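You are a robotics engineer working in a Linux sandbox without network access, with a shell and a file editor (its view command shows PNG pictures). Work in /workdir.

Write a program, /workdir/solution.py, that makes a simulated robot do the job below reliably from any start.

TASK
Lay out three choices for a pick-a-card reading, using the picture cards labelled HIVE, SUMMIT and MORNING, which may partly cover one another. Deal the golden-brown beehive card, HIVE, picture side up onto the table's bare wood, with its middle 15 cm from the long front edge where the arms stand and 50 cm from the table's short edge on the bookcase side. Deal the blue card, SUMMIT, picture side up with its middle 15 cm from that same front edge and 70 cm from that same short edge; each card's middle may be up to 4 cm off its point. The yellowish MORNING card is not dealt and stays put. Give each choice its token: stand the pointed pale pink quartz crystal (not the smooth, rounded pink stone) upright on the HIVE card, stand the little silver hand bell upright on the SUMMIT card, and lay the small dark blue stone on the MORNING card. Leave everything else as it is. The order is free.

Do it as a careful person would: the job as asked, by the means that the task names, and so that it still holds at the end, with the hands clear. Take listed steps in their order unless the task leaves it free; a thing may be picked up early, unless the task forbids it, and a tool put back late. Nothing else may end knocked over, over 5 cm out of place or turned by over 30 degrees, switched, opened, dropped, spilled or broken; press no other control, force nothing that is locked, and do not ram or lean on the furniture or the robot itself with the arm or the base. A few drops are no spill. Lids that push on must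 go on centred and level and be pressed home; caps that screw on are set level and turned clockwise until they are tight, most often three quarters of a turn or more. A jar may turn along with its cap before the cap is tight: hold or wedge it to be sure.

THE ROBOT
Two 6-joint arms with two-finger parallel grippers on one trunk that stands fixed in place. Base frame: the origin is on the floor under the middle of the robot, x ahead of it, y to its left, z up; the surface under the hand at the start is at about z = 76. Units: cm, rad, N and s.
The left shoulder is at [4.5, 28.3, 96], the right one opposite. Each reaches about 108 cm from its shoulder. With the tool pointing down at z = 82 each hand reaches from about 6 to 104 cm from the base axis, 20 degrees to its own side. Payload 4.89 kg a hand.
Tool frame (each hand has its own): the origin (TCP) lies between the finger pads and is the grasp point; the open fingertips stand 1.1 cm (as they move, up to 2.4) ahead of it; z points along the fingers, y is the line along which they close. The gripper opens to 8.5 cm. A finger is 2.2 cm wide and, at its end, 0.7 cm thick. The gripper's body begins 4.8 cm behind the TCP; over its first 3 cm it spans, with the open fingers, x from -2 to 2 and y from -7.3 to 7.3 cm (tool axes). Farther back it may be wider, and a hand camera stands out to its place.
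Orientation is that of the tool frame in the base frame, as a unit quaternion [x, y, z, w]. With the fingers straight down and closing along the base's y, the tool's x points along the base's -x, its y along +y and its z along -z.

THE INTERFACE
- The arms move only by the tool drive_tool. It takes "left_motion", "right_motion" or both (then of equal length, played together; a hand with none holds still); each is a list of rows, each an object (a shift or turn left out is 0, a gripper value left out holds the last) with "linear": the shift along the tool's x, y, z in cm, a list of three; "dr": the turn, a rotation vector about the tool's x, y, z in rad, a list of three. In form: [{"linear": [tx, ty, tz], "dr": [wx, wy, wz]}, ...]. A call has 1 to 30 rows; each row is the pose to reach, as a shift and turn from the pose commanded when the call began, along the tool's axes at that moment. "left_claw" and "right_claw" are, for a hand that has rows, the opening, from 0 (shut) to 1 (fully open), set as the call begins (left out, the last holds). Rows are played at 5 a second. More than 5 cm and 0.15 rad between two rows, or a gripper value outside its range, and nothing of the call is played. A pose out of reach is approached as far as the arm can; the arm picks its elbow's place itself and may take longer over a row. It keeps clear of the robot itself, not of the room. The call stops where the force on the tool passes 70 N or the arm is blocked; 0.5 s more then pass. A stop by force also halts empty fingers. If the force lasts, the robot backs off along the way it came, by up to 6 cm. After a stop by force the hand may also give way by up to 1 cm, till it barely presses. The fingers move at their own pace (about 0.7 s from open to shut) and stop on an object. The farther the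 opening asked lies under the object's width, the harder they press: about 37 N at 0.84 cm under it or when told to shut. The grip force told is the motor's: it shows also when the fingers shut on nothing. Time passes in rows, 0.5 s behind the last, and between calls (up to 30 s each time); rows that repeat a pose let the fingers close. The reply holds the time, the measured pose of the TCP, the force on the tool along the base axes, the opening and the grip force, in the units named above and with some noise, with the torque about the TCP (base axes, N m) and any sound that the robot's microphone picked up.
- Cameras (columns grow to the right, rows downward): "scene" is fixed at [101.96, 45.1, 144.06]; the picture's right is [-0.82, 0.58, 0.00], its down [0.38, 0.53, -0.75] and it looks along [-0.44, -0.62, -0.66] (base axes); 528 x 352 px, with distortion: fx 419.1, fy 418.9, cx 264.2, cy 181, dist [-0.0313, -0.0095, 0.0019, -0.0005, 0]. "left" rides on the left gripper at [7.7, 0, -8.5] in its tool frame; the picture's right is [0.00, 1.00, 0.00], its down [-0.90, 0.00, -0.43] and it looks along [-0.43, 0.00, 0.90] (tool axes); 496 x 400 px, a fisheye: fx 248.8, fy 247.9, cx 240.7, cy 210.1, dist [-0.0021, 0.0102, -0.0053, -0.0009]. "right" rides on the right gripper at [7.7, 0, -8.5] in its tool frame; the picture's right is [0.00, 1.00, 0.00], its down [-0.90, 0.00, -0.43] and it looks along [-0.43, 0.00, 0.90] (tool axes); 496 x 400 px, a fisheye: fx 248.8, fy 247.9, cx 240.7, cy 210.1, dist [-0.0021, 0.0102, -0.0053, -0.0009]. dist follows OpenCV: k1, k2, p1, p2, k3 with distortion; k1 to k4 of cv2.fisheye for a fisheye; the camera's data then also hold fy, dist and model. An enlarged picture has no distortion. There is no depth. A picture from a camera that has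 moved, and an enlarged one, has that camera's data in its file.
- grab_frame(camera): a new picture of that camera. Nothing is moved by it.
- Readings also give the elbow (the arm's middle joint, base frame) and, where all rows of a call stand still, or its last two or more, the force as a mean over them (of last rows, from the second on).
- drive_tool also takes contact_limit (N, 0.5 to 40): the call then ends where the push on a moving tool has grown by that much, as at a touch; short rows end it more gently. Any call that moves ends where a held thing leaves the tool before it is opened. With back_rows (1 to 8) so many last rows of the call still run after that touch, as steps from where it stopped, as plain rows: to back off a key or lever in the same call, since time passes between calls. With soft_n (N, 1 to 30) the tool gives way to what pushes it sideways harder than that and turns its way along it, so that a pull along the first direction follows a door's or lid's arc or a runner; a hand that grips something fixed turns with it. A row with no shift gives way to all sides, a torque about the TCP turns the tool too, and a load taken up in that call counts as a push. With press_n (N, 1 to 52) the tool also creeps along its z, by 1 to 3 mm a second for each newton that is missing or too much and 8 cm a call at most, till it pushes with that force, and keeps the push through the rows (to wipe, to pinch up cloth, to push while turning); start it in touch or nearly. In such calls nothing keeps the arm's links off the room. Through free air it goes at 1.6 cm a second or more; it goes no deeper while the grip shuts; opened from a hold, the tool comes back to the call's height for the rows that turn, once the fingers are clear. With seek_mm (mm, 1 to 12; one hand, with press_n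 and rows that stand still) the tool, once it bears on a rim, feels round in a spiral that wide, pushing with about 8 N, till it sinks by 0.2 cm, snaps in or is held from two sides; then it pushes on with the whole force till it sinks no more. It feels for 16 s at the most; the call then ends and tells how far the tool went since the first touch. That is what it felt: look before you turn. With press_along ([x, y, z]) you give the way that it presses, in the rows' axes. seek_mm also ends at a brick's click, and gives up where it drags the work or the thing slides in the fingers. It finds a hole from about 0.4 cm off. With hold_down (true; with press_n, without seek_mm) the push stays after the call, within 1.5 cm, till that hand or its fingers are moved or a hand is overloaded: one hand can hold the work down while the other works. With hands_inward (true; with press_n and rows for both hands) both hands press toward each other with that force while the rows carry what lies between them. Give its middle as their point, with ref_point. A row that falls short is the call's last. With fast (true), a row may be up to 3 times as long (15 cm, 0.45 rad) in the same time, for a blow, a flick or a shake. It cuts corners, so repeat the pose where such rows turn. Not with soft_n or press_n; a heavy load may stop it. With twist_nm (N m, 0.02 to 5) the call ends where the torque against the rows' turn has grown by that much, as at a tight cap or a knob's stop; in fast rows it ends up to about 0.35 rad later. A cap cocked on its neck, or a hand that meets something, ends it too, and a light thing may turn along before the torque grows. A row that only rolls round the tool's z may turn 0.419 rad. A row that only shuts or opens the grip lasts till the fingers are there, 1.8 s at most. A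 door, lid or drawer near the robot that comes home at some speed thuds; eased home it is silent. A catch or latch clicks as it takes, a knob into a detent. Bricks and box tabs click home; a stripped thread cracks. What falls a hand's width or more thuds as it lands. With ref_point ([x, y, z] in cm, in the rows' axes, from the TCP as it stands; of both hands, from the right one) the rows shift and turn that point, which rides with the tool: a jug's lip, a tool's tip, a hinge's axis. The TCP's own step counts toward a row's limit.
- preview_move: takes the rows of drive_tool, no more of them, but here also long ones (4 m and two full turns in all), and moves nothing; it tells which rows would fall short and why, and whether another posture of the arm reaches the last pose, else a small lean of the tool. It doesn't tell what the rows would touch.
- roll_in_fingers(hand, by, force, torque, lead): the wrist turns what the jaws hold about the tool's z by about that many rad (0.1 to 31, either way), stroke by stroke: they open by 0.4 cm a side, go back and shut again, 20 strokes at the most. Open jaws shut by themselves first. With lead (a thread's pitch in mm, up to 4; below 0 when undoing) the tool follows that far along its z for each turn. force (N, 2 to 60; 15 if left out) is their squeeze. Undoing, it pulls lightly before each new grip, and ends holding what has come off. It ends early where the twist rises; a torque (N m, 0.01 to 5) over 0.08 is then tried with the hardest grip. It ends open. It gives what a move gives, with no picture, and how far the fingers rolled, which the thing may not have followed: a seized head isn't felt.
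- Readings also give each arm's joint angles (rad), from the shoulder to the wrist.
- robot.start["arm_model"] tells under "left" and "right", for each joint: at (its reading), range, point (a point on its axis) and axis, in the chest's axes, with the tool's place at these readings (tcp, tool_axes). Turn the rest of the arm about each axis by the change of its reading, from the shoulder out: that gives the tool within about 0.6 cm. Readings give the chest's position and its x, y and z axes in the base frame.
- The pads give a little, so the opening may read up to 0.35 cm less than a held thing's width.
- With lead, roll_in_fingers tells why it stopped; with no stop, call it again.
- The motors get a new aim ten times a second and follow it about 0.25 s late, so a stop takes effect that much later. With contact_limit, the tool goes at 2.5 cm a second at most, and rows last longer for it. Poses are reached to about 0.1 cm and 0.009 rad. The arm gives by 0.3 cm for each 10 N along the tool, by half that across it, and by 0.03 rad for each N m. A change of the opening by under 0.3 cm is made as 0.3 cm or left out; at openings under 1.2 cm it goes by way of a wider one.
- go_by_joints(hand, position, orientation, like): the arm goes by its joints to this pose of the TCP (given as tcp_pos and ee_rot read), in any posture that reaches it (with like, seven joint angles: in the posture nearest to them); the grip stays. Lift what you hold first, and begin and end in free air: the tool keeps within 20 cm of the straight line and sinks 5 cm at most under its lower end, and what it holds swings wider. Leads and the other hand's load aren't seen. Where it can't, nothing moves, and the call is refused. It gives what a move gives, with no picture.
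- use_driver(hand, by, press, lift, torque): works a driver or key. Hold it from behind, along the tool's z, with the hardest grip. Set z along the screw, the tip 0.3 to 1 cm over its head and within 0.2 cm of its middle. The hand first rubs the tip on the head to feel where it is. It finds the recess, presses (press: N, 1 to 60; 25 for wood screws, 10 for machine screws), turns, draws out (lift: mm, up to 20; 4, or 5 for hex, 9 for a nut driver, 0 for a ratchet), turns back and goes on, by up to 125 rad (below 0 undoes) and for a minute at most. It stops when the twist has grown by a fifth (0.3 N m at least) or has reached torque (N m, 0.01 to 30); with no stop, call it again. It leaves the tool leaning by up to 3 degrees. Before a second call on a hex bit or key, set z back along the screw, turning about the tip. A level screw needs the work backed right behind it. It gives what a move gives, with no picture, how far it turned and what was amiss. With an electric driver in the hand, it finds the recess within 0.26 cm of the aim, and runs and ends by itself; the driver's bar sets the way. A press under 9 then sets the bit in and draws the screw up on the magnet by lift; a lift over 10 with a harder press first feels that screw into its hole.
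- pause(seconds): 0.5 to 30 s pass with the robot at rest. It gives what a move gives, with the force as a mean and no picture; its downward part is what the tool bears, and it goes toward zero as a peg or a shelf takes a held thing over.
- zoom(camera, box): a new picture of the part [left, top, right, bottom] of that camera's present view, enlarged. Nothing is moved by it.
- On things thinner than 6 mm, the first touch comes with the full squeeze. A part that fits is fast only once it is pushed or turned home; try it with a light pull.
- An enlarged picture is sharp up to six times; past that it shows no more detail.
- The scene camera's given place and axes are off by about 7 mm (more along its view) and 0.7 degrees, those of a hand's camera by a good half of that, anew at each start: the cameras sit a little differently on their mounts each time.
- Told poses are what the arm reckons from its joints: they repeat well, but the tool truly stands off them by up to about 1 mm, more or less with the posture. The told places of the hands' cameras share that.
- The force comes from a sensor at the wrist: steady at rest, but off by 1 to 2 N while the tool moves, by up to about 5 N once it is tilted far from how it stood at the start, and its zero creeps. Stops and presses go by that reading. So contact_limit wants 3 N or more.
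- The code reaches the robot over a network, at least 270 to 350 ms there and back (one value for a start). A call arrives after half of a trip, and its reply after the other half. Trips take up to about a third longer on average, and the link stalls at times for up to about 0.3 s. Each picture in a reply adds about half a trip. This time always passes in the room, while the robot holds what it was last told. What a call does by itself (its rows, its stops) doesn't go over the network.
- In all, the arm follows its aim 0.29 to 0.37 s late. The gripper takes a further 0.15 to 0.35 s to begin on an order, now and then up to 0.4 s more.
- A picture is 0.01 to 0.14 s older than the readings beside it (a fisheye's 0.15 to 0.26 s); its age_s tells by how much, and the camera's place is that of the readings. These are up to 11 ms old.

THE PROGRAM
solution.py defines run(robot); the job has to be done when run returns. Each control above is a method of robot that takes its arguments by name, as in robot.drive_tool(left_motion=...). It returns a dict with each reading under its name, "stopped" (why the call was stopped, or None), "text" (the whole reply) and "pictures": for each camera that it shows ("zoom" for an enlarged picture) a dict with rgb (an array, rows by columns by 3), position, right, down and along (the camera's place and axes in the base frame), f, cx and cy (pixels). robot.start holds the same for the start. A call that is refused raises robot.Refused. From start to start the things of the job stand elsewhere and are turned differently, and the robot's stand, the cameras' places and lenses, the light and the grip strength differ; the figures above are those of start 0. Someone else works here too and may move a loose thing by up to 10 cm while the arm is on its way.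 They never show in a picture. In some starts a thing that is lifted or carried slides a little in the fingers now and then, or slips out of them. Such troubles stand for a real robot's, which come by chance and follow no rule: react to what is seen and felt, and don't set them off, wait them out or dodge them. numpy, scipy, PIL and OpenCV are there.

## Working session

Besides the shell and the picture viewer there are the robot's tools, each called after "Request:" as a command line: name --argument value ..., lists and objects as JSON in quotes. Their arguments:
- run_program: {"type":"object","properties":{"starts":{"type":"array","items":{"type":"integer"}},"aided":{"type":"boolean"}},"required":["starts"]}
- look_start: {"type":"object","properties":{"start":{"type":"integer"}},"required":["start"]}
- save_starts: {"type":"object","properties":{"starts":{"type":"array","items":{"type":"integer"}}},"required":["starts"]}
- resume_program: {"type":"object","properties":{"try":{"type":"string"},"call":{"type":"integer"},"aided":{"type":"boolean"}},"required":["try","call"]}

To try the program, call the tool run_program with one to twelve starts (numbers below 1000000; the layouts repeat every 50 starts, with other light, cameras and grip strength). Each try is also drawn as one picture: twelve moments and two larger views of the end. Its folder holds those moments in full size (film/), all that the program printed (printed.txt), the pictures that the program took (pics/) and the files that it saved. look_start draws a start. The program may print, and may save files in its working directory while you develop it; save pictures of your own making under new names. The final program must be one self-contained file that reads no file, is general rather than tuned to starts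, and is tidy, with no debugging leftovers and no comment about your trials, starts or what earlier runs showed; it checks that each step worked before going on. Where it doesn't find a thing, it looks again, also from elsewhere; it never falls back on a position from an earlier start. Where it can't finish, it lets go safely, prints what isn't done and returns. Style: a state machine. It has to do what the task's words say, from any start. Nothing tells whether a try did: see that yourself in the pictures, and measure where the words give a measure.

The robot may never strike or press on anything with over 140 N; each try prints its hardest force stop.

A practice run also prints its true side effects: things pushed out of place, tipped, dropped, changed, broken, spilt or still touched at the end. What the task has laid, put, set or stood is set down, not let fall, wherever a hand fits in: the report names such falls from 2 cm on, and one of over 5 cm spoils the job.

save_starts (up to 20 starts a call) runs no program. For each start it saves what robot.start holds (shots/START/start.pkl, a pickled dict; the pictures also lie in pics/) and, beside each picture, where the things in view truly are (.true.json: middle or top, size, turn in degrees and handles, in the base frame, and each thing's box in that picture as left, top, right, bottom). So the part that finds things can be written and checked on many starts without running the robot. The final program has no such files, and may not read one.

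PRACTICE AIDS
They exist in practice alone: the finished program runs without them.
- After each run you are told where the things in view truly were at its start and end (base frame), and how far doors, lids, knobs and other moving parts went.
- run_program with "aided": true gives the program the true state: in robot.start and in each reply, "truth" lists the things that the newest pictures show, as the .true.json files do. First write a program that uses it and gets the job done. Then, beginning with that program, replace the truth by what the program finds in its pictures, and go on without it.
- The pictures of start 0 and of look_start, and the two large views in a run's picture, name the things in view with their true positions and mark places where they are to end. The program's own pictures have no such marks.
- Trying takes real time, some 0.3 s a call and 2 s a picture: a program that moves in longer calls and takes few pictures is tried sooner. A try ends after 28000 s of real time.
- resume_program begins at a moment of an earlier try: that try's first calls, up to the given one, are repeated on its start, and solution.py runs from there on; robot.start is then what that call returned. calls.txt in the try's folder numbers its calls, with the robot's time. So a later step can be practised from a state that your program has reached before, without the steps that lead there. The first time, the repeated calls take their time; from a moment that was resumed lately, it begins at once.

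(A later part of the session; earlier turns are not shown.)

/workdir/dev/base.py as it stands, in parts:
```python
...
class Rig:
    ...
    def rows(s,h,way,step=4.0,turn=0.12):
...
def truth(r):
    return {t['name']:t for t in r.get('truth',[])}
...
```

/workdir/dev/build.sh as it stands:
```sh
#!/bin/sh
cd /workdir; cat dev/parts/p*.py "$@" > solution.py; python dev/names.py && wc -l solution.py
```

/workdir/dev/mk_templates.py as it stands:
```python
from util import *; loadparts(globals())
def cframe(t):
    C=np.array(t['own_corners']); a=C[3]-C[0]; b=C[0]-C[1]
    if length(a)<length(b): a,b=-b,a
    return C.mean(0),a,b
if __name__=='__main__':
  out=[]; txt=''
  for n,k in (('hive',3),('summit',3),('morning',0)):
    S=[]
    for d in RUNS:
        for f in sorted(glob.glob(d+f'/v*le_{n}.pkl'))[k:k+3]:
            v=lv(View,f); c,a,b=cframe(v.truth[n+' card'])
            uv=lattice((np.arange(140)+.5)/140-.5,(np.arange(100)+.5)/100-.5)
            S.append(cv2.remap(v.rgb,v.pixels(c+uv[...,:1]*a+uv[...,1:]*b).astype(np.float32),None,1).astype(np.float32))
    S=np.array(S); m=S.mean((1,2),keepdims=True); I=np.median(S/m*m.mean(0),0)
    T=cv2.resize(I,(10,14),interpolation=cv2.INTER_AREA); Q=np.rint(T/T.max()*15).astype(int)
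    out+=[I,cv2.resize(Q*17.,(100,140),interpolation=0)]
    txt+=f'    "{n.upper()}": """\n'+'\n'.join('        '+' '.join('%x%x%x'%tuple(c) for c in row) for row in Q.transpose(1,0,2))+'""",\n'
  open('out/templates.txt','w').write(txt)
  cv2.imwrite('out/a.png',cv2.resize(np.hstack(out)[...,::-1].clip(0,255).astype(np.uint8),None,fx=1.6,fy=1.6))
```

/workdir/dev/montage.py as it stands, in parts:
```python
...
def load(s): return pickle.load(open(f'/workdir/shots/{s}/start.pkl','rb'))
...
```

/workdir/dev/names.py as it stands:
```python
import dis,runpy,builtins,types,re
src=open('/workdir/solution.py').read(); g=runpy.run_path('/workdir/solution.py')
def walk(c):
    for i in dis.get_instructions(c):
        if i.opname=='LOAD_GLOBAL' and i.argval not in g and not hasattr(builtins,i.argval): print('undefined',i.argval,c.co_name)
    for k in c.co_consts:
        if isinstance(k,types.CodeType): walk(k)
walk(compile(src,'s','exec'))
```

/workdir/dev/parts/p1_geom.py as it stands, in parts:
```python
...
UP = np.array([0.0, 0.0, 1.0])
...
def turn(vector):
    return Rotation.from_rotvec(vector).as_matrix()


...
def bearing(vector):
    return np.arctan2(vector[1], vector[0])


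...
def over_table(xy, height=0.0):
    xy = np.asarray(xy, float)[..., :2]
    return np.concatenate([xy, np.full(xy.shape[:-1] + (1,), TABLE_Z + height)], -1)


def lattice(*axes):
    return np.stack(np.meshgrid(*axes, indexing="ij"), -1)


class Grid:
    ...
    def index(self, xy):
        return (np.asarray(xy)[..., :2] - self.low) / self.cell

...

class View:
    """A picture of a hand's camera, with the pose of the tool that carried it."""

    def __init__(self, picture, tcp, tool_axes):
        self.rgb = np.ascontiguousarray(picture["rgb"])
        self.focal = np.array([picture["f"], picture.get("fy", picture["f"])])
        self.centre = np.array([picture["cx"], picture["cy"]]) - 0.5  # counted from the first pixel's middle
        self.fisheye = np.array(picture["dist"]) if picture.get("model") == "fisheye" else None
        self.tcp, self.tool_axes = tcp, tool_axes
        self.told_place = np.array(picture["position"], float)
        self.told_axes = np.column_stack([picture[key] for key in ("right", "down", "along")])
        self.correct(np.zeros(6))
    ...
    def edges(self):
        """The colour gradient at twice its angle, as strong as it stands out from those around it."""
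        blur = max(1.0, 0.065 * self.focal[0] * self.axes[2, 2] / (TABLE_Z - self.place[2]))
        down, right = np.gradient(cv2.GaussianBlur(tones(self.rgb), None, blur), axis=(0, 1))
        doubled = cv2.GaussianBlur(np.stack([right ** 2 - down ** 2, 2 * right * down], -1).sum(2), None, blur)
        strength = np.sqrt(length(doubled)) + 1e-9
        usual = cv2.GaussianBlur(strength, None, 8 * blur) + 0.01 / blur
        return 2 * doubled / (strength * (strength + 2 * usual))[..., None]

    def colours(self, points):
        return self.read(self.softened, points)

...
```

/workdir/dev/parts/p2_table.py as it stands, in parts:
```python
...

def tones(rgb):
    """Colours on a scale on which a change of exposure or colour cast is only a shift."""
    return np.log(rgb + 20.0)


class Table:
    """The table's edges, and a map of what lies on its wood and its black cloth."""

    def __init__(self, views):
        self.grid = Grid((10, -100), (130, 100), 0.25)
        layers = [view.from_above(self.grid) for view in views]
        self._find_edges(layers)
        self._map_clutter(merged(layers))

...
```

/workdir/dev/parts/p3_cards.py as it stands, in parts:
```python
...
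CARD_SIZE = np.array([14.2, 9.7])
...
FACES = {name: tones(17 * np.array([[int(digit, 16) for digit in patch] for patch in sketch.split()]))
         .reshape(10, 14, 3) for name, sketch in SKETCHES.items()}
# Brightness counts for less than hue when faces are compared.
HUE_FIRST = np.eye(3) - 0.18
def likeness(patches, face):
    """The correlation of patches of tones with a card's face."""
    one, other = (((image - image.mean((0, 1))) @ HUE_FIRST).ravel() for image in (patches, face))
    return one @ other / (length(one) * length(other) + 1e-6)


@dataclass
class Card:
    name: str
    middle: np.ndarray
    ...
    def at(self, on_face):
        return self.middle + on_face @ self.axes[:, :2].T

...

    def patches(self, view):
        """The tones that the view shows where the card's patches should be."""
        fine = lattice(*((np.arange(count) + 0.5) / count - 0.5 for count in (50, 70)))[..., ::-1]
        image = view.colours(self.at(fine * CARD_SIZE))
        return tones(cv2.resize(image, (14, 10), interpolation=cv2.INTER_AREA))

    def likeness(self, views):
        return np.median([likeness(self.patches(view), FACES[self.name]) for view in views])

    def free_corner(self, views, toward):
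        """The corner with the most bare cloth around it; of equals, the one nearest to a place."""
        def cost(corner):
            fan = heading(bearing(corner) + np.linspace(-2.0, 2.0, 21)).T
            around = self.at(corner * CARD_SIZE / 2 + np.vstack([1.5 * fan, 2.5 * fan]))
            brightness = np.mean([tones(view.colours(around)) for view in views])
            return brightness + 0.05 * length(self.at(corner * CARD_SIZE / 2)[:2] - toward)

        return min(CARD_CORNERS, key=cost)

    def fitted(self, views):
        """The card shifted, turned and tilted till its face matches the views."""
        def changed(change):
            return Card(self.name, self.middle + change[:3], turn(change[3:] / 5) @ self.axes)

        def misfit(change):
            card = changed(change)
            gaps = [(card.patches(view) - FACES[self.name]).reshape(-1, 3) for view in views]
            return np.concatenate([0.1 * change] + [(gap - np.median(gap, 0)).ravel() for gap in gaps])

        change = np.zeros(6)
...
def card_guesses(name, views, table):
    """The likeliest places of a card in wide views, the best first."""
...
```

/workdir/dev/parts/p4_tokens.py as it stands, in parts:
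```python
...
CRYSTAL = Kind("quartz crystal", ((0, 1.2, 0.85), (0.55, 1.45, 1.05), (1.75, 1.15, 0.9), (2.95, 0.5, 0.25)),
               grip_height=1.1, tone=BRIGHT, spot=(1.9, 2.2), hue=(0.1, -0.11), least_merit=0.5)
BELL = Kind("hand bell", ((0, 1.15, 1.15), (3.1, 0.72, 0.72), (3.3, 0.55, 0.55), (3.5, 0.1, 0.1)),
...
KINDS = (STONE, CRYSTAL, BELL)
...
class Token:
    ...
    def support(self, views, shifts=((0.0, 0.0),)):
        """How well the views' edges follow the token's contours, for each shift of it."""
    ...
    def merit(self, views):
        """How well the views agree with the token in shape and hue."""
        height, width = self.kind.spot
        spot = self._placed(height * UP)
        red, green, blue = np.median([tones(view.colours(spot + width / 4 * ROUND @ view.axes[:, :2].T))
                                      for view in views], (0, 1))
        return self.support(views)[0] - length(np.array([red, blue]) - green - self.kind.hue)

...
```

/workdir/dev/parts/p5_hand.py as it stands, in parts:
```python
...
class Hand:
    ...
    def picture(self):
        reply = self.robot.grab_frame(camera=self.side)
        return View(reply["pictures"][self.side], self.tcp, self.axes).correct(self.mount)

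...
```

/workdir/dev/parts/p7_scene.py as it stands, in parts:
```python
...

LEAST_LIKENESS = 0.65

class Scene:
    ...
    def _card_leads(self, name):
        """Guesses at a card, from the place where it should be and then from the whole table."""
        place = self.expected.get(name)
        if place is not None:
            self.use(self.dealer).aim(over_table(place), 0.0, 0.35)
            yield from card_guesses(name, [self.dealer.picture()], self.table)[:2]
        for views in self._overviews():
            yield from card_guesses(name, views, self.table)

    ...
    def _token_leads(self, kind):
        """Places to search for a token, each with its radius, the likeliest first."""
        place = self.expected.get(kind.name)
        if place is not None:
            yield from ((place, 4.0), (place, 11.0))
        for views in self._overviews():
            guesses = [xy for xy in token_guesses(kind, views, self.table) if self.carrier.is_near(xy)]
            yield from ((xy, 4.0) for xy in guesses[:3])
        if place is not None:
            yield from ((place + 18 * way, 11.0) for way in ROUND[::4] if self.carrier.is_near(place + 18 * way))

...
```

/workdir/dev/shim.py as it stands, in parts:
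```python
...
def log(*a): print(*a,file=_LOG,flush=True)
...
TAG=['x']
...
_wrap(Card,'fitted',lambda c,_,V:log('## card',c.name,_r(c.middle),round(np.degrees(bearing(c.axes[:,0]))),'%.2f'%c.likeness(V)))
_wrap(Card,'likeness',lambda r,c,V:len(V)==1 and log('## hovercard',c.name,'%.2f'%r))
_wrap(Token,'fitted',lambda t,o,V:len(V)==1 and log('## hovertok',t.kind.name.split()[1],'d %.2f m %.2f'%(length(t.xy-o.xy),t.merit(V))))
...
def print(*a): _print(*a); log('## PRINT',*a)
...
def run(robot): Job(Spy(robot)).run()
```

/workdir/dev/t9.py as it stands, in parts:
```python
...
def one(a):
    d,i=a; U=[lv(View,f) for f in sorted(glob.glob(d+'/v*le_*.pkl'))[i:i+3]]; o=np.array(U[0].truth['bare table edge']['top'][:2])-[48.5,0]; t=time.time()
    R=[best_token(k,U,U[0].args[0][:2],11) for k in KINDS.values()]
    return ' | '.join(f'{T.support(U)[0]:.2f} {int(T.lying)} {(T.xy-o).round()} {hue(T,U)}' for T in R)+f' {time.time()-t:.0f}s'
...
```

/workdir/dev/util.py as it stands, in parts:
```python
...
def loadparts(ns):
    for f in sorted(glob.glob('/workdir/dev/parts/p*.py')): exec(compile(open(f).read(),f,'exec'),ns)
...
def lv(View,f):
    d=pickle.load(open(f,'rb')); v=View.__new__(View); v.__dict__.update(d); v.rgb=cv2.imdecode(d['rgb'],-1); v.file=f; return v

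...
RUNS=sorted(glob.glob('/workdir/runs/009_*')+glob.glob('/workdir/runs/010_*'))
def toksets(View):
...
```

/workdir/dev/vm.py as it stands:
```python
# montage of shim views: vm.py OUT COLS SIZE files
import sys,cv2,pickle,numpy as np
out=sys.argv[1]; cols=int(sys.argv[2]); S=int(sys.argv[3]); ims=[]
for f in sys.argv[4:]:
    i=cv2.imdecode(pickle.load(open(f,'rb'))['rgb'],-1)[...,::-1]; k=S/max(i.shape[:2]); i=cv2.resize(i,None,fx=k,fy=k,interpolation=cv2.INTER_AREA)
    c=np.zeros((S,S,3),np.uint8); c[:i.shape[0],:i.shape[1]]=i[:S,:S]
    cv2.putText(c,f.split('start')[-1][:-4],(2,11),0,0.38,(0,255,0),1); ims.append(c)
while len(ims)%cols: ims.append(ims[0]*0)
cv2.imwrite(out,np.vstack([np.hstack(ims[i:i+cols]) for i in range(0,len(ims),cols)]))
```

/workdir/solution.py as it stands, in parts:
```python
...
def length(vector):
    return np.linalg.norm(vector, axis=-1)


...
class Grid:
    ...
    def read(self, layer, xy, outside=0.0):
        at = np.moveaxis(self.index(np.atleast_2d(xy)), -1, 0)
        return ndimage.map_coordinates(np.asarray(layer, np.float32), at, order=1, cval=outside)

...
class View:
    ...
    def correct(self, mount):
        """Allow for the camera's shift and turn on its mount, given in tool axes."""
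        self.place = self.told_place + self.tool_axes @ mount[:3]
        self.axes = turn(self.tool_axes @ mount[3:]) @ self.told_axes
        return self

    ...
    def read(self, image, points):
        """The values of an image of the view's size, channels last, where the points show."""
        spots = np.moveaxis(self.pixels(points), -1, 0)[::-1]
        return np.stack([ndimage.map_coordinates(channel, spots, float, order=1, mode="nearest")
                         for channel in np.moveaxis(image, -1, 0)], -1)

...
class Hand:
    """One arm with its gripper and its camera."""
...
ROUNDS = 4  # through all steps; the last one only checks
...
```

Request:
run_program --starts '[25]' --aided true

```text
start 25: the program crashed; ended at 2 s after 1 calls; force stops 0; side effects: none; picture: runs/012_start25/film.png
truly, at the start (base frame, cm): hive card middle [89.6, 8.1, 76.8], its own corners [[81.4, 10.7, 77.1], [84.2, 1.5, 76.3], [97.8, 5.5, 76.4], [95.0, 14.8, 77.1]], 100% lying open; bare table edge top [53.5, 0.0, 76.0], turned -90.0 degrees; summit card middle [90.9, 7.3, 76.6], its own corners [[84.9, 13.5, 77.2], [87.3, -0.5, 76.1], [96.9, 1.2, 76.1], [94.4, 15.1, 77.1]], 100% lying open; quartz crystal middle [90.1, -11.9, 77.5], turned -123.0 degrees; hand bell middle [84.3, -22.6, 78.8], turned -97.0 degrees; blue stone middle [62.6, -20.4, 76.8], turned 124.0 degrees; morning card middle [92.0, 5.1, 76.1], its own corners [[84.1, 8.6, 76.0], [85.9, -1.0, 76.1], [99.8, 1.6, 76.0], [98.1, 11.1, 76.0]], 100% lying open; marbled begin card middle [76.4, -4.1, 76.1], its own corners [[70.5, 2.1, 76.0], [68.4, -7.4, 76.0], [82.3, -10.4, 76.0], [84.3, -0.9, 76.1]], 100% lying open; trust card middle [77.0, -42.6, 76.9], its own corners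 [[69.8, -37.9, 76.8], [70.0, -47.6, 76.8], [84.2, -47.3, 76.9], [84.0, -37.6, 76.9]], 100% lying open; moss card middle [77.0, -42.5, 76.8], its own corners [[69.8, -37.8, 76.8], [70.0, -47.5, 76.8], [84.2, -47.2, 76.8], [84.0, -37.5, 76.8]], 100% lying open; orchard card middle [77.0, -42.5, 76.7], its own corners [[69.8, -37.8, 76.7], [70.0, -47.5, 76.7], [84.2, -47.2, 76.7], [84.0, -37.5, 76.7]], 100% lying open; purple stone middle [77.5, 41.0, 77.0], turned 145.0 degrees; ember card middle [76.9, -42.5, 76.5], its own corners [[69.7, -37.8, 76.4], [69.9, -47.5, 76.4], [84.1, -47.2, 76.5], [83.9, -37.5, 76.4]], 100% lying open; shelter card middle [76.4, 41.1, 76.2], its own corners [[69.0, 45.5, 76.1], [69.6, 35.8, 76.1], [83.8, 36.7, 76.1], [83.2, 46.4, 76.1]], 100% lying open; rain card middle [76.5, 40.9, 76.1], its own corners [[69.1, 45.3, 76.1], [69.7, 35.6, 76.1], [83.9, 36.6, 76.1], [83.2, 46.3, 76.1]], 100% lying open; frost card middle [77.0, -42.5, 76.3], its own corners [[69.8, -37.7, 76.2], [70.0, -47.4, 76.2], [84.2, -47.2, 76.2], [84.0, -37.5, 76.2]], 100% lying open
truly, at the end (base frame, cm): hive card middle [89.6, 8.1, 76.8], its own corners [[81.4, 10.7, 77.1], [84.2, 1.5, 76.3], [97.8, 5.5, 76.4], [95.0, 14.8, 77.1]], 100% lying open; bare table edge top [53.5, 0.0, 76.0], turned -90.0 degrees; summit card middle [90.9, 7.3, 76.6], its own corners [[84.9, 13.5, 77.2], [87.3, -0.5, 76.1], [96.9, 1.2, 76.1], [94.4, 15.1, 77.1]], 100% lying open; quartz crystal middle [90.1, -11.9, 77.5], turned -123.0 degrees; hand bell middle [84.3, -22.6, 78.8], turned -97.0 degrees; blue stone middle [62.6, -20.4, 76.8], turned 124.0 degrees; morning card middle [92.0, 5.1, 76.1], its own corners [[84.1, 8.6, 76.0], [85.9, -1.0, 76.1], [99.8, 1.6, 76.0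], [98.1, 11.1, 76.0]], 100% lying open; marbled begin card middle [76.4, -4.1, 76.1], its own corners [[70.5, 2.1, 76.0], [68.4, -7.4, 76.0], [82.3, -10.4, 76.0], [84.3, -0.9, 76.1]], 100% lying open; trust card middle [77.0, -42.6, 76.9], its own corners [[69.8, -37.9, 76.8], [70.0, -47.6, 76.8], [84.2, -47.3, 76.9], [84.0, -37.6, 76.9]], 100% lying open; moss card middle [77.0, -42.5, 76.8], its own corners [[69.8, -37.8, 76.8], [70.0, -47.5, 76.8], [84.2, -47.2, 76.8], [84.0, -37.5, 76.8]], 100% lying open; orchard card middle [77.0, -42.5, 76.7], its own corners [[69.8, -37.8, 76.7], [70.0, -47.5, 76.7], [84.2, -47.2, 76.7], [84.0, -37.5, 76.7]], 100% lying open; ember card middle [76.9, -42.5, 76.5], its own corners [[69.7, -37.8, 76.4], [69.9, -47.5, 76.4], [84.1, -47.2, 76.5], [83.9, -37.5, 76.4]], 100% lying open; frost card middle [77.0, -42.5, 76.3], its own corners [[69.8, -37.7, 76.2], [70.0, -47.4, 76.2], [84.2, -47.2, 76.2], [84.0, -37.5, 76.2]], 100% lying open; purple stone middle [77.5, 41.0, 77.0], turned 145.0 degrees; shelter card middle [76.4, 41.1, 76.2], its own corners [[69.0, 45.5, 76.1], [69.6, 35.8, 76.1], [83.8, 36.7, 76.1], [83.2, 46.4, 76.1]], 100% lying open; rain card middle [76.5, 40.9, 76.1], its own corners [[69.1, 45.3, 76.1], [69.7, 35.6, 76.1], [83.9, 36.6, 76.1], [83.2, 46.3, 76.1]], 100% lying open
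Traceback (most recent call last):
  File "solution.py", line 1268, in run
    def run(robot): Job(Spy(robot)).run()
                    ~~~~~~~~~~~~~~~~~~~^^
  File "solution.py", line 1057, in run
    state = getattr(self, state.name.lower())()
  File "solution.py", line 1066, in survey
    self.scene = Scene(self.dealer, self.carrier)
                 ~~~~~^^^^^^^^^^^^^^^^^^^^^^^^^^^
  File "solution.py", line 875, in __init__
    views = self.use(hand).overview()
            ~~~~~~~~^^^^^^
  File "solution.py", line 882, in use
    (self.dealer if hand is self.carrier else self.carrier).rest()
    ~~~~~~~~~~~~~~~~~~~~~~~~~~~~~~~~~~~~~~~~~~~~~~~~~~~~~~~~~~~~^^
  File "solution.py", line 708, in rest
    self.travel(place, attitude())
    ~~~~~~~~~~~^^^^^^^^^^^^^^^^^^^
  File "solution.py", line 702, in travel
    self.move((lifted, self.axes), self.overhead(self.tcp, self.axes), step=3.0)
    ~~~~~~~~~^^^^^^^^^^^^^^^^^^^^^^^^^^^^^^^^^^^^^^^^^^^^^^^^^^^^^^^^^^^^^^^^^^^
  File "solution.py", line 666, in move
    return self._play(poses + poses[-1:] * 2, **options)
           ~~~~~~~~~~^^^^^^^^^^^^^^^^^^^^^^^^^^^^^^^^^^^
  File "solution.py", line 649, in _play
    self.reading = self.robot.drive_tool(**{f"{self.side}_motion": rows}, **options)
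                   ~~~~~~~~~~~~~~~~~~~~~^^^^^^^^^^^^^^^^^^^^^^^^^^^^^^^^^^^^^^^^^^^^
  File "solution.py", line 1227, in call
    log(f'  {s.n}',h[0],r['t'],r[h+'_tcp_pos'],'F',r[h+'_contact_force'],'gap',r[h+'_finger_gap'],r[h+'_finger_force'],(r['stopped'] or '')[:110],*extra)
    ~~~^^^^^^^^^^^^^^^^^^^^^^^^^^^^^^^^^^^^^^^^^^^^^^^^^^^^^^^^^^^^^^^^^^^^^^^^^^^^^^^^^^^^^^^^^^^^^^^^^^^^^^^^^^^^^^^^^^^^^^^^^^^^^^^^^^^^^^^^^^^^^^^^^^
  File "solution.py", line 1215, in log
    def log(*a): print(*a,file=_LOG,flush=True)
                 ~~~~~^^^^^^^^^^^^^^^^^^^^^^^^^
TypeError: print() got an unexpected keyword argument 'file'
```

```bash
cd /workdir/dev && rm -rf ../runs/012* && sed -i 's/^def log(\*a): print(/def log(*a): _print(/' shim.py && ./build.sh dev/shim.py && cat > mock.py <<'E'
# offline smoke test: kinematic mock, stored pictures
import os,sys; from util import *
os.makedirs('/tmp/mock',exist_ok=True); os.chdir('/tmp/mock'); exec(compile(open('/workdir/solution.py').read(),'/workdir/solution.py','exec'))
D='/workdir/runs/009_start4'; st=pickle.load(open('/workdir/shots/4/start.pkl','rb'))
class Mock:
    class Refused(Exception): pass
    start=st
    def __init__(s): s.r={k:v for k,v in st.items() if k!='pictures'}
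    def drive_tool(s,**k):
        h='left' if 'left_motion' in k else 'right'; r=s.r=dict(s.r); R=Rotation.from_quat(r[h+'_ee_rot']); rows=k[h+'_motion']; import json; json.dumps(k)
        assert len(rows)<=30 and length(np.diff([[0,0,0]]+[q['linear'] for q in rows],axis=0)).max()<5
        p=r[h+'_tcp_pos']+R.apply(rows[-1]['linear']); r['stopped']=None
        if 'contact_limit' in k and p[2]<78.5: p[2]=78.5; r['stopped']='as much as'
        r[h+'_tcp_pos']=p.round(2).tolist(); r[h+'_ee_rot']=(R*Rotation.from_rotvec(rows[-1]['dr'])).as_quat()
        if h+'_claw' in k: r[h+'_finger_gap']=max(2,8.5*k[h+'_claw'])
        return r
F=lambda p:[lv(View,f) for f in sorted(glob.glob(D+'/v*'+p+'.pkl'))]
N={}
def cu(s,*a):
    U=F('e_'+TAG[0]); N[TAG[0]]=N.get(TAG[0],0)+1; return U[:3] if N[TAG[0]]==1 else U[-3:]
Hand.close_ups=cu; Hand.overview=lambda s:[v.correct(np.zeros(6)) for v in F(s.side[0]+'p_over')]
Hand.picture=lambda s:F('lp_wide')[{'hive':0,'summit':1+('summit' in N)}.get(TAG[0],2)]; Hand.enlarged=lambda s,*a:F('e_stone')[0]
ATTEMPTS=2; ROUNDS=2
run(Mock())
E
time python mock.py 2>&1 | tail -8; grep '^##' /tmp/mock/log.txt | head -50 | cut -c4-110 | paste -sd'|' | cut -c1-3000
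```

```text
1268 solution.py
SLIDE_CARD: the SUMMIT card is not where it was
CHECK: the MORNING card was not found
PICK_TOKEN: the hand bell is not where it was
PICK_TOKEN: the hand bell is not where it was
PICK_TOKEN: the quartz crystal is not where it was
PICK_TOKEN: the quartz crystal is not where it was
CHECK: the MORNING card was not found
Not done: lay the blue stone on the MORNING card; deal the SUMMIT card to its point; deal the HIVE card to its point; stand the hand bell on the SUMMIT card; stand the quartz crystal on the HIVE card.
table [30.25, 75.0] [1.0, 0.0] 27.5 140.0|tok stone [44.9, -34.7] yaw 0.42 up r 4.0 s 0.84 m 0.81|tok crystal [72.5, -14.3] yaw 0.09 up r 4.0 s 1.07 m 1.05|tok bell [65.3, -15.4] yaw 0.75 up r 4.0 s 0.59 m 0.55|card HIVE [79.7, 13.3, 76.7] 17 0.92|route [79.7, 13.3] [67.0, 17.2] [48.2, 39.0]|hovercard HIVE 0.04|PRINT SLIDE_CARD: the HIVE card is not where it was|card HIVE [45.9, 31.7, 76.1] 9 0.92|card SUMMIT [78.0, 15.3, 76.8] -67 0.98|route [78.0, 15.3] [64.6, 21.2] [48.2, 9.0]|hovercard SUMMIT 0.10|PRINT SLIDE_CARD: the SUMMIT card is not where it was|card SUMMIT [46.0, 16.0, 76.1] -68 0.97|card MORNING [97.9, 69.2, 76.2] 47 -0.00|card MORNING [82.1, 51.7, 103.2] 77 -0.00|card MORNING [95.7, 30.8, 77.7] 15 0.19|card MORNING [77.6, 58.7, 73.2] -165 0.19|card MORNING [95.7, 30.8, 77.7] 15 0.19|card MORNING [69.0, 78.9, 72.2] -178 0.08|PRINT CHECK: the MORNING card was not found|route [46.0, 16.0] [45.6, 10.5] [45.2, 5.0]|hovercard SUMMIT 0.96|touch True 2.5 gap 2|card SUMMIT [46.0, 16.0, 76.1] -68 0.97|route [46.0, 16.0] [45.6, 10.5] [45.2, 5.0]|hovercard SUMMIT 0.96|touch True 2.5 gap 2|card SUMMIT [46.0, 16.0, 76.1] -68 0.97|route [45.9, 31.7] [45.2, 31.5] [44.5, 31.2]|hovercard HIVE 0.90|touch True 2.5 gap 2|card HIVE [45.9, 31.7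, 76.1] 9 0.92|route [45.9, 31.7] [45.2, 31.5] [44.5, 31.2]|hovercard HIVE 0.90|touch True 2.5 gap 2|card HIVE [45.9, 31.7, 76.1] 9 0.92|route [65.3, -15.4] [61.7, -14.7] [46.0, 16.0]|carry [0.42, 0.3] [0.97, 0.3] [0.0, 0.0, 1.8] near 0.0|hovertok bell d 0.32 m -0.19|PRINT PICK_TOKEN: the hand bell is not where it was|tok bell [69.0, -16.0] yaw 0.77 LYING r 4.0 s 0.22 m 0.14|tok bell [67.4, -21.8] yaw 1.49 LYING r 11.0 s 0.74 m 0.66|tok bell [67.4, -21.8] yaw 1.48 LYING r 4.0 s 0.74 m 0.66|route [67.4, -21.8] [62.7, -23.9] [46.0, 16.0]|carry [-0.09, 0.3] [-0.43, 0.3] [0.2, 0.0, 2.08] near 0.0|hovertok bell d 0.45 m -0.06|PRINT PICK_TOKEN: the hand bell is not where it was|tok bell [67.4, -21.8] yaw 1.49 LYING r 4.0 s 0.74 m 0.66|route [72.5, -14.3] [54.7, -1.8] [45.9, 31.7]
real	1m31.582s
user	1m32.987s
sys	0m1.963s
```

Request:
run_program --starts '[25]' --aided true

```text
start 25: the program ran to its end; ended at 964 s after 353 calls; force stops 0; side effects: none; picture: runs/013_start25/film.png
truly, at the start (base frame, cm): hive card middle [89.6, 8.1, 76.8], its own corners [[81.4, 10.7, 77.1], [84.2, 1.5, 76.3], [97.8, 5.5, 76.4], [95.0, 14.8, 77.1]], 100% lying open; bare table edge top [53.5, 0.0, 76.0], turned -90.0 degrees; summit card middle [90.9, 7.3, 76.6], its own corners [[84.9, 13.5, 77.2], [87.3, -0.5, 76.1], [96.9, 1.2, 76.1], [94.4, 15.1, 77.1]], 100% lying open; quartz crystal middle [90.1, -11.9, 77.5], turned -123.0 degrees; hand bell middle [84.3, -22.6, 78.8], turned -97.0 degrees; blue stone middle [62.6, -20.4, 76.8], turned 124.0 degrees; morning card middle [92.0, 5.1, 76.1], its own corners [[84.1, 8.6, 76.0], [85.9, -1.0, 76.1], [99.8, 1.6, 76.0], [98.1, 11.1, 76.0]], 100% lying open; marbled begin card middle [76.4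, -4.1, 76.1], its own corners [[70.5, 2.1, 76.0], [68.4, -7.4, 76.0], [82.3, -10.4, 76.0], [84.3, -0.9, 76.1]], 100% lying open; trust card middle [77.0, -42.6, 76.9], its own corners [[69.8, -37.9, 76.8], [70.0, -47.6, 76.8], [84.2, -47.3, 76.9], [84.0, -37.6, 76.9]], 100% lying open; moss card middle [77.0, -42.5, 76.8], its own corners [[69.8, -37.8, 76.8], [70.0, -47.5, 76.8], [84.2, -47.2, 76.8], [84.0, -37.5, 76.8]], 100% lying open; orchard card middle [77.0, -42.5, 76.7], its own corners [[69.8, -37.8, 76.7], [70.0, -47.5, 76.7], [84.2, -47.2, 76.7], [84.0, -37.5, 76.7]], 100% lying open; purple stone middle [77.5, 41.0, 77.0], turned 145.0 degrees; ember card middle [76.9, -42.5, 76.5], its own corners [[69.7, -37.8, 76.4], [69.9, -47.5, 76.4], [84.1, -47.2, 76.5], [83.9, -37.5, 76.4]], 100% lying open; shelter card middle [76.4, 41.1, 76.2], its own corners [[69.0, 45.5, 76.1], [69.6, 35.8, 76.1], [83.8, 36.7, 76.1], [83.2, 46.4, 76.1]], 100% lying open; rain card middle [76.5, 40.9, 76.1], its own corners [[69.1, 45.3, 76.1], [69.7, 35.6, 76.1], [83.9, 36.6, 76.1], [83.2, 46.3, 76.1]], 100% lying open; frost card middle [77.0, -42.5, 76.3], its own corners [[69.8, -37.7, 76.2], [70.0, -47.4, 76.2], [84.2, -47.2, 76.2], [84.0, -37.5, 76.2]], 100% lying open
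truly, at the end (base frame, cm): hive card middle [55.2, 19.7, 76.0], its own corners [[48.0, 24.3, 76.0], [48.3, 14.6, 76.0], [62.5, 15.0, 76.0], [62.2, 24.7, 76.0]], 100% lying open; bare table edge top [53.5, 0.0, 76.0], turned -90.0 degrees; summit card middle [55.4, -0.3, 76.0], its own corners [[46.8, -0.9, 76.0], [59.0, -8.1, 76.0], [63.9, 0.2, 76.0], [51.7, 7.5, 76.0]], 100% lying open; quartz crystal middle [55.1, 19.7, 77.6], turned -118.0 degrees; hand bell middle [55.3, -0.4, 78.8], turned -70.0 degrees; blue stone middle [91.9, 5.4, 76.9], turned 178.0 degrees; morning card middle [92.0, 5.1, 76.0], its own corners [[84.1, 8.6, 76.0], [85.9, -1.0, 76.1], [99.8, 1.6, 76.0], [98.1, 11.2, 76.0]], 100% lying open; renewal card middle [76.9, 54.9, 76.2], its own corners [[70.2, 60.3, 76.1], [69.5, 50.6, 76.1], [83.6, 49.5, 76.1], [84.4, 59.2, 76.1]], 100% lying open; bloom card middle [77.0, 54.9, 76.1], its own corners [[70.3, 60.3, 76.1], [69.5, 50.7, 76.1], [83.7, 49.5, 76.1], [84.5, 59.2, 76.1]], 100% lying open; thaw card middle [77.0, 54.9, 76.0], its own corners [[70.3, 60.4, 76.0], [69.5, 50.7, 76.0], [83.7, 49.5, 76.0], [84.5, 59.2, 76.0]], 100% lying open; pink stone middle [78.0, 54.9, 77.0], turned -74.0 degrees; marbled listen card middle [77.5, -56.5, 76.1], its own corners [[69.9, -52.4, 76.0], [70.9, -62.1, 76.0], [85.1, -60.6, 76.0], [84.0, -51.0, 76.0]], 100% lying open
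truly, parts that move: lighter trigger slides from 0 (shut) to 9 (open) mm: -0 at the start, -0 to -0 on the way, -0 at the end; card box lid turns from 0 (shut) to 105 (open) degrees: -0 at the start, -0 to -0 on the way, -0 at the end
CHECK: the MORNING card was not found
CHECK: the MORNING card was not found
Not done: lay the blue stone on the MORNING card.
```

```bash
cd /workdir && cat > dev/lg.sh <<'E'
#!/bin/sh
grep -E '^##|stopped|short|sound|heard' /workdir/runs/$1/log.txt | grep -v 'as much as' | sed 's/^## //; s/, /,/g' | cut -c1-170 | paste -sd'|'
E
chmod +x dev/lg.sh; dev/lg.sh 013_start25
```

```text
table [40.25,69.75] [1.0,0.0] 27.5 139.5|tok stone [62.6,-20.4] yaw 2.43 up r 4.0 s 0.87 m 0.84|true blue stone [62.6,-20.4,76.8] 124.0 0 err 0.01|tok crystal [90.0,-11.9] yaw 0.96 up r 4.0 s 0.97 m 0.94|true quartz crystal [90.1,-11.9,77.5] -123.0 0 err 0.08|tok bell [104.5,-63.1] yaw 0.05 LYING r 4.0 s 0.34 m 0.21|tok bell [98.7,-59.1] yaw 3.05 LYING r 4.0 s 0.21 m 0.14|tok bell [84.3,-22.5] yaw 0.76 up r 4.0 s 0.50 m 0.43|true hand bell [84.3,-22.6,78.8] -97.0 0 err 0.07|card HIVE [89.6,8.2,76.8] 17 0.94|true HIVE [89.6,8.1,76.8] None None err 0.11|route [89.6,8.2] [78.4,12.0] [58.2,33.8]|hovercard HIVE 0.89|touch True 2.8 gap 0.39|card HIVE [57.5,32.2,76.0] 2 0.92|true HIVE [57.5,32.1,76.1] None None err 0.09|card SUMMIT [89.0,9.6,76.8] -54 0.98|true SUMMIT [89.1,9.5,76.8] None None err 0.15|route [89.0,9.6] [73.6,15.7] [58.2,3.8]|hovercard SUMMIT 0.95|touch True 2.77 gap 0.2|card SUMMIT [58.7,6.7,76.0] -31 0.98|true SUMMIT [58.8,6.6,76.0] None None err 0.14|card MORNING [91.9,5.2,76.1] 10 0.96|true MORNING [92.0,5.1,76.1] None None err 0.14|route [62.6,-20.4] [66.8,7.4] [91.9,5.2]|carry [-0.39,0.45] [0.5,0.45] [0.4,0.0,2.12] near 0.0|hovertok stone d 0.05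 m 0.81|grip 2.83 2.99|touch True 3.03 gap 2.83|tok stone [91.9,5.5] yaw 0.1 up r 4.0 s 0.89 m 0.85|true blue stone [91.9,5.4,76.9] 178.0 0 err 0.15|route [58.7,6.7] [57.0,3.2] [55.2,-0.2]|hovercard SUMMIT 0.95|touch True 2.71 gap 0.25|card SUMMIT [55.3,-0.3,76.0] -31 0.98|true SUMMIT [55.3,-0.3,76.0] None None err 0.01|route [57.5,32.2] [56.4,26.0] [55.2,19.8]|hovercard HIVE 0.87|touch True 2.72 gap 0.25|card HIVE [55.2,19.7,76.1] 2 0.90|true HIVE [55.2,19.7,76.1] None None err 0.02|route [84.3,-22.5] [66.8,-11.4] [55.3,-0.3]|carry [0.24,0.3] [0.7,0.3] [0.0,0.0,1.8] near 0.0|hovertok bell d 0.09 m 0.48|grip 1.79 3.81|touch True 3.87 gap 1.79|tok bell [55.4,-0.3] yaw 1.17 up r 4.0 s 0.73 m 0.68|true hand bell [55.3,-0.4,78.8] -70.0 0 err 0.12|route [90.0,-11.9] [72.6,-15.6] [55.2,19.7]|carry [0.79,0.3] [0.9,0.3] [0.3,0.0,1.8] near 0.0|hovertok crystal d 0.10 m 1.02|grip 1.99 2.88|touch True 2.93 gap 1.99|tok crystal [55.1,19.8] yaw 1.16 up r 4.0 s 0.61 m 0.55|true quartz crystal [55.1,19.7,77.6] -118.0 0 err 0.07|tok stone [92.0,5.6] yaw 3.24 up r 4.0 s 0.87 m 0.84|true blue stone [91.9,5.4,76.9] 178.0 0 err 0.16|tok crystal [55.1,19.7] yaw 1.16 up r 4.0 s 0.60 m 0.55|true quartz crystal [55.1,19.7,77.6] -118.0 0 err 0.05|tok bell [55.3,-0.3] yaw 1.15 up r 4.0 s 0.73 m 0.69|true hand bell [55.3,-0.4,78.8] -70.0 0 err 0.13|card HIVE [55.2,19.7,76.2] 2 0.83|true HIVE [55.2,19.7,76.0] None None err 0.03|card SUMMIT [55.3,-0.3,76.0] -31 0.79|true SUMMIT [55.4,-0.3,76.0] None None err 0.12|card MORNING [80.3,54.9,73.9] -25 0.28|card MORNING [104.6,24.8,75.9] 17 0.61|card MORNING [104.8,24.4,75.5] 16 0.62|card MORNING [81.5,53.9,74.2] 160 0.37|PRINT CHECK: the MORNING card was not found|card MORNING [80.3,54.9,73.8] -25 0.28|card MORNING [104.7,24.8,75.6] 16 0.63|card MORNING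 [81.5,53.9,74.2] 160 0.37|card MORNING [104.8,24.4,75.5] 16 0.62|card MORNING [81.4,54.0,74.2] 161 0.37|PRINT CHECK: the MORNING card was not found|PRINT Not done: lay the blue stone on the MORNING card.
```

```bash
cd /workdir && ls runs/013_start25/film | tr '\n' ' '; R=runs/013_start25; python dev/vm.py dev/out/a.png 6 260 $(ls $R/v*re_crystal.pkl | tail -3) $(ls $R/v*re_bell.pkl | tail -3) $(ls $R/v*re_hover.pkl) $(ls $R/v*le_hive.pkl | tail -1) $(ls $R/v*le_summit.pkl | tail -1) $(ls $R/v*re_stone.pkl | tail -1)
```

```text
00_0s.png 01_42s.png 02_79s.png 03_129s.png 04_161s.png 05_236s.png 06_294s.png 07_419s.png 08_523s.png 09_730s.png 10_859s.png 11_964s.png 
```

View /workdir/dev/out/a.png

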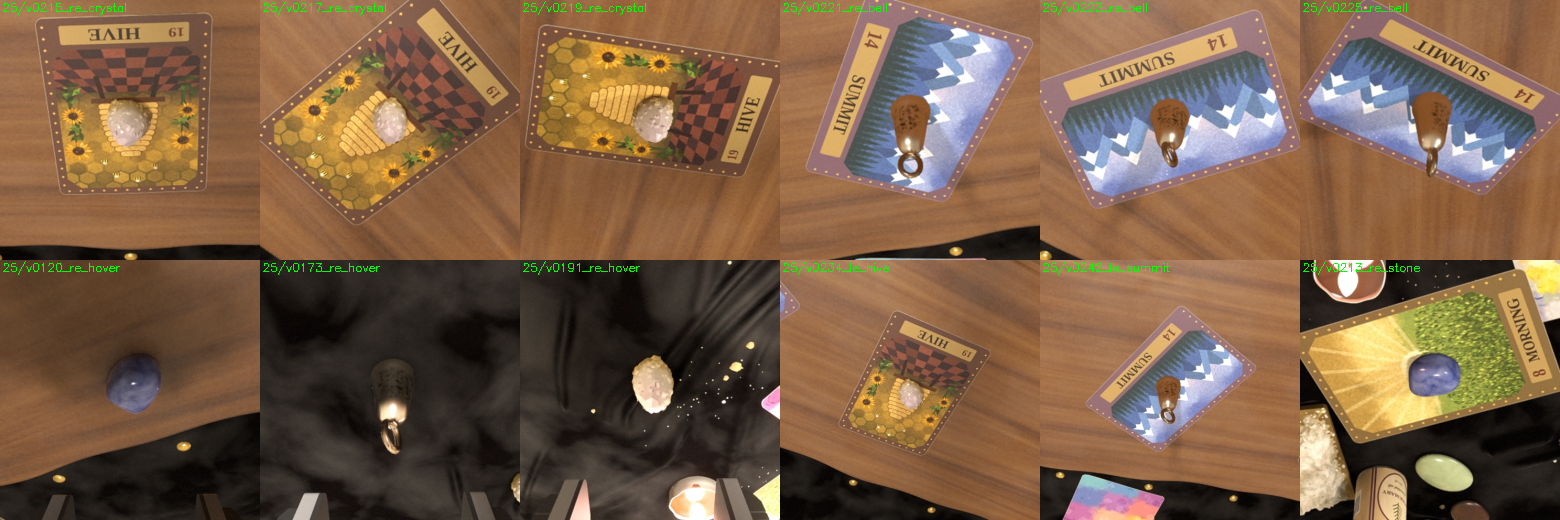

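```bash
cd /workdir/dev && cat > t10.py <<'E'
from util import *; loadparts(globals())
from mk_templates import cframe
from multiprocessing import Pool
KN={k.name:k for k in KINDS}
D='/workdir/runs/013_start25'; G=lambda p:[lv(View,f) for f in sorted(glob.glob(D+'/v*'+p+'.pkl'))]
def agree(card,U,tol):
    r=[]
    for v in U:
        gap=(card.patches(v)-FACES[card.name]).reshape(-1,3); r.append((length((gap-np.median(gap,0))@HUE_FIRST)<tol).mean())
    return np.median(r)
rows={}
for d in RUNS:
    fs=sorted(glob.glob(d+'/v*le_*.pkl'))
    for i in range(0,len(fs),3):
        U=[lv(View,f) for f in fs[i:i+3]]; n=fs[i].split('_')[-1][:-4]; c,a,b=cframe(U[-1].truth[n+' card'])
        card=Card(n.upper(),c,turn(UP*bearing(a))).fitted(U); rows.setdefault(n,[]).append([agree(card,U,t) for t in (.06,.09,.12)])
for n in rows: print(n,np.min(rows[n],0).round(2))
for n in ('hive','summit'):
    U=G('le_'+n)[-3:]; c,a,b=cframe(U[-1].truth[n+' card']); card=Card(n.upper(),c,turn(UP*bearing(a))).fitted(U); print(n,'tok',[round(agree(card,U,t),2) for t in (.06,.09,.12)])
M=G('le_morning')
for i,y in ((3,-25),(6,17)):
    U=M[i:i+3]; card=Card('MORNING',U[0].args[0],turn(UP*np.radians(y))).fitted(U); print('false',round(card.likeness(U),2),[round(agree(card,U,t),2) for t in (.06,.09,.12)])
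S=[s for s in toksets(View) if s[1]!='blue stone']+[('25','quartz crystal',G('re_crystal')[-3:]),('25','hand bell',G('re_bell')[-3:])]
_t=tones
def one(a):
    global tones
    i,k=a; d,n,U=S[i]; t=U[-1].truth[n]; c=np.array(t['centre'][:2]); tones=lambda x:_t(x)@(np.eye(3)-k)
    for v in U: v.__dict__.pop('edges',0); v.edges
    tones=_t; sh=lattice(*[np.arange(-2,2,.2)]*2).reshape(-1,2); r=[]
    for ly,Y in ((False,np.arange(6)*np.pi/6),(True,np.arange(32)*np.pi/16)):
        F=sorted((Token(KN[n],c+sh[Token(KN[n],c,y,ly).support(U,sh).argmax()],y,ly) for y in Y),key=lambda T:-T.merit(U))
        r.append(max(T.fitted(U).merit(U) for T in F[:2]))
    return r[::-1] if t['tilt']>45 else r
for k in (0,.18,.26):
    R=np.array(Pool(2).map(one,[(i,k) for i in range(len(S))]))
    for n in ('quartz crystal','hand bell'): print(k,n[:4],*['%d/%d'%tuple(100*r) for r,s in zip(R,S) if s[1]==n])
E
time python t10.py | sed 's/np.float64//g'
```

```text
hive [0.31 0.61 0.82]
summit [0.55 0.81 0.92]
morning [0.54 0.94 0.99]
hive tok [(0.24), (0.59), (0.82)]
summit tok [(0.56), (0.81), (0.88)]
false 0.68 [(0.1), (0.16), (0.31)]
false 0.62 [(0.09), (0.12), (0.17)]
0 quar 104/49 93/46 98/50 60/23 98/47 77/46 93/51 97/47 100/61 73/27 97/54 100/55 87/42 54/37
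0 hand 53/17 65/13 48/16 68/18 44/19 60/8 49/15 53/8 37/22 62/9 43/13 55/-4 68/2
0.18 quar 101/48 90/44 95/49 67/25 95/46 75/46 90/49 94/46 97/60 70/24 94/53 97/54 86/42 58/38
0.18 hand 55/18 64/12 46/13 67/16 43/18 64/-5 51/13 59/7 41/19 61/5 45/13 56/-1 70/5
0.26 quar 95/45 86/41 89/47 69/25 90/46 69/41 84/46 88/44 92/55 67/21 90/50 93/53 84/41 59/37
0.26 hand 57/12 60/10 45/11 65/13 43/17 65/-4 52/10 61/5 46/16 59/-1 45/11 58/-4 74/5
real	1m25.214s
user	1m59.048s
sys	0m2.308s
```

```bash
cd /workdir/dev && python - <<'E'
def sub(p,*pairs):
    s=open(p).read()
    for a,b in zip(pairs[::2],pairs[1::2]):
        assert a in s,(p,a); s=s.replace(a,b)
    open(p,'w').write(s)
def cut(p,a,b):
    s=open(p).read(); i=s.index(a); j=s.index(b,i); open(p,'w').write(s[:i]+s[j:]); return s[i:j]
open('ed.py','w').write('''def sub(p,*pairs):
    s=open(p).read()
    for a,b in zip(pairs[::2],pairs[1::2]):
        assert a in s,(p,a); s=s.replace(a,b)
    open(p,'w').write(s)
def cut(p,a,b,new=''):
    s=open(p).read(); i=s.index(a); j=s.index(b,i); open(p,'w').write(s[:i]+new+s[j:]); return s[i:j]
''')
t=cut('parts/p2_table.py','def tones','class Table')
cut('parts/p3_cards.py','# Brightness counts','\n\n@dataclass')
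sub('parts/p1_geom.py','\n\n\nclass View:','\nHUE_FIRST = np.eye(3) - 0.24  # mixes tones so that brightness counts for less than hue\n\n\n'+t+'class View:',
 'cv2.GaussianBlur(tones(self.rgb), None, blur)','cv2.GaussianBlur(tones(self.rgb) @ HUE_FIRST, None, blur)')
s=open('parts/p3_cards.py').read(); i=s.index('    def patches'); j=s.index('    def free_corner')
open('parts/p3_cards.py','w').write(s[:i]+'''    def mismatch(self, view):
        """Patch by patch, how the tones that the view shows differ from those of the card's face."""
        fine = lattice(*((np.arange(count) + 0.5) / count - 0.5 for count in (50, 70)))[..., ::-1]
        patches = cv2.resize(view.colours(self.at(fine * CARD_SIZE)), (14, 10), interpolation=cv2.INTER_AREA)
        gaps = (tones(patches) - FACES[self.name]).reshape(-1, 3)
        return gaps - np.median(gaps, 0)

    def likeness(self, views):
        """The share of the card's patches that the views bear out."""
        return np.median([np.mean(length(self.mismatch(view) @ HUE_FIRST) < 0.11) for view in views])

'''+s[j:])
sub('parts/p3_cards.py','''            card = changed(change)
            gaps = [(card.patches(view) - FACES[self.name]).reshape(-1, 3) for view in views]
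            return np.concatenate([0.1 * change] + [(gap - np.median(gap, 0)).ravel() for gap in gaps])
''','''            return np.concatenate([0.1 * change] + [changed(change).mismatch(view).ravel() for view in views])
''','+ 0.02)','+ 0.01)')
sub('parts/p7_scene.py','LEAST_LIKENESS = 0.65','LEAST_LIKENESS = 0.58','''            yield from card_guesses(name, [self.dealer.picture()], self.table)[:2]
''','''            views = [self.dealer.picture()]
            guesses = card_guesses(name, views, self.table)
            if name in self.cards:
                guesses.append(Card(name, over_table(place), self.cards[name].axes))
            yield from sorted(guesses, key=lambda guess: length(guess.xy - place) / 100 - guess.likeness(views))[:2]
''','guesses[:3])','guesses[:5])')
sub('shim.py',"len(V)==1 and log('## hovercard'","TAG[0]=='hover' and log('## hovercard'")
E
python t5.py | cut -c1-200; ./build.sh dev/shim.py
cat > sm.py <<'E'
# short summary of run logs
import sys,re,glob,ast,numpy as np
for d in sorted(glob.glob('/workdir/runs/'+sys.argv[1]+'_*')):
    L=open(d+'/log.txt').read().split('\n'); o=[]; m={}; errs=[0]
    for i,l in enumerate(L):
        l=l.replace(', ',',')
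        if l.startswith('## tok'):
            w=l.split(); v=float(w[-1]); ok=v>{'stone':.45,'crystal':.45,'bell':.3}[w[2]]
            if ok and 'LYING' not in l and w[-5]=='4.0': m.setdefault(w[2],[]).append(v)
            else: o.append(' '.join(w[2:4]+w[6:7]+w[8:9]+w[-1:]))
        elif l.startswith('## card'):
            w=l.split(); v=float(w[-1])
            if v>.58: m.setdefault('card',[]).append(v)
            else: o.append(l[3:])
        elif l.startswith('## hover'): m.setdefault('h'+l.split()[2][:2],[]).append(float(l.split()[-1]))
        elif l.startswith('## true'): errs.append(float(l.split()[-1]))
        elif l.startswith('## PRINT'): o.append('!'+l[9:])
        elif l.startswith('## grip'): o.append('g'+l.split()[2])
        elif l.startswith('## touch'): o.append('t'+l.split()[3]+('' if 'True' in l else 'NONE'))
        elif l.startswith('## carry') and float(l.split()[-1])>.5: o.append(l[3:])
        elif re.search('stopped|short|sound|heard',l) and 'as much as' not in l: o.append(re.sub(r' F \[.*?\]','',l)[:170])
    print(d.split('_')[-1],'err',max(errs),' '.join(f'{k}{min(v)}' for k,v in m.items()),'::','|'.join(o))
E
sed -i 's/hue=(0.1, -0.11), least_merit=0.5)/hue=(0.1, -0.11), least_merit=0.45)/' parts/p4_tokens.py; ./build.sh dev/shim.py
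```

```text
9_start4 h 0.81/0.83 h 0.69/0.30 s 0.23/1.20 s 0.30/0.30 | h 0.26/0.11 0.96 s 0.29/0.06 0.99 s 0.32/0.20 0.99 h 0.28/0.20 0.91 m 0.32/0.10 1.00 20s
start109 h 0.55/0.83 h 0.30/0.30 s 0.88/0.90 s 0.77/0.32 | h 0.18/0.11 0.96 s 0.26/0.11 0.99 s 0.19/0.15 0.99 h 0.26/0.11 0.92 m 0.25/0.08 0.99 24s
_start55 h 0.69/0.83 h 0.48/0.30 s 0.56/1.50 s 0.59/0.30 | h 0.13/0.18 0.96 s 0.11/0.19 0.99 s 0.16/0.14 0.99 h 0.09/0.18 0.94 m 0.10/0.19 1.00 26s
_start56 h 0.73/0.83 h 0.46/0.30 s 0.41/0.82 s 0.87/0.30 | h 0.14/0.04 0.96 s 0.27/0.28 0.94 s 0.13/0.10 0.98 h 0.08/0.29 0.87 m 0.12/0.06 1.00 26s
_start64 h 0.69/0.83 h 0.54/0.30 s 1.07/0.90 s 0.27/0.30 | h 0.14/0.13 0.96 s 0.14/0.08 0.97 s 0.19/0.12 0.99 h 0.19/0.17 0.90 m 0.10/0.09 0.99 16s
_start67 h 0.62/0.83 h 0.71/0.30 s 0.48/1.17 s 0.46/0.30 | h 0.15/0.03 0.97 s 0.07/0.12 0.99 s 0.18/0.12 0.99 h 0.09/0.18 0.91 m 0.08/0.06 1.00 17s
_start75 h 0.59/0.83 h 0.36/0.30 s 0.77/0.90 s 1.00/0.30 | h 0.13/0.14 0.97 s 0.19/0.07 0.97 s 0.17/0.10 0.99 h 0.17/0.11 0.89 m 0.21/0.09 1.00 18s
1265 solution.py
1265 solution.py
```

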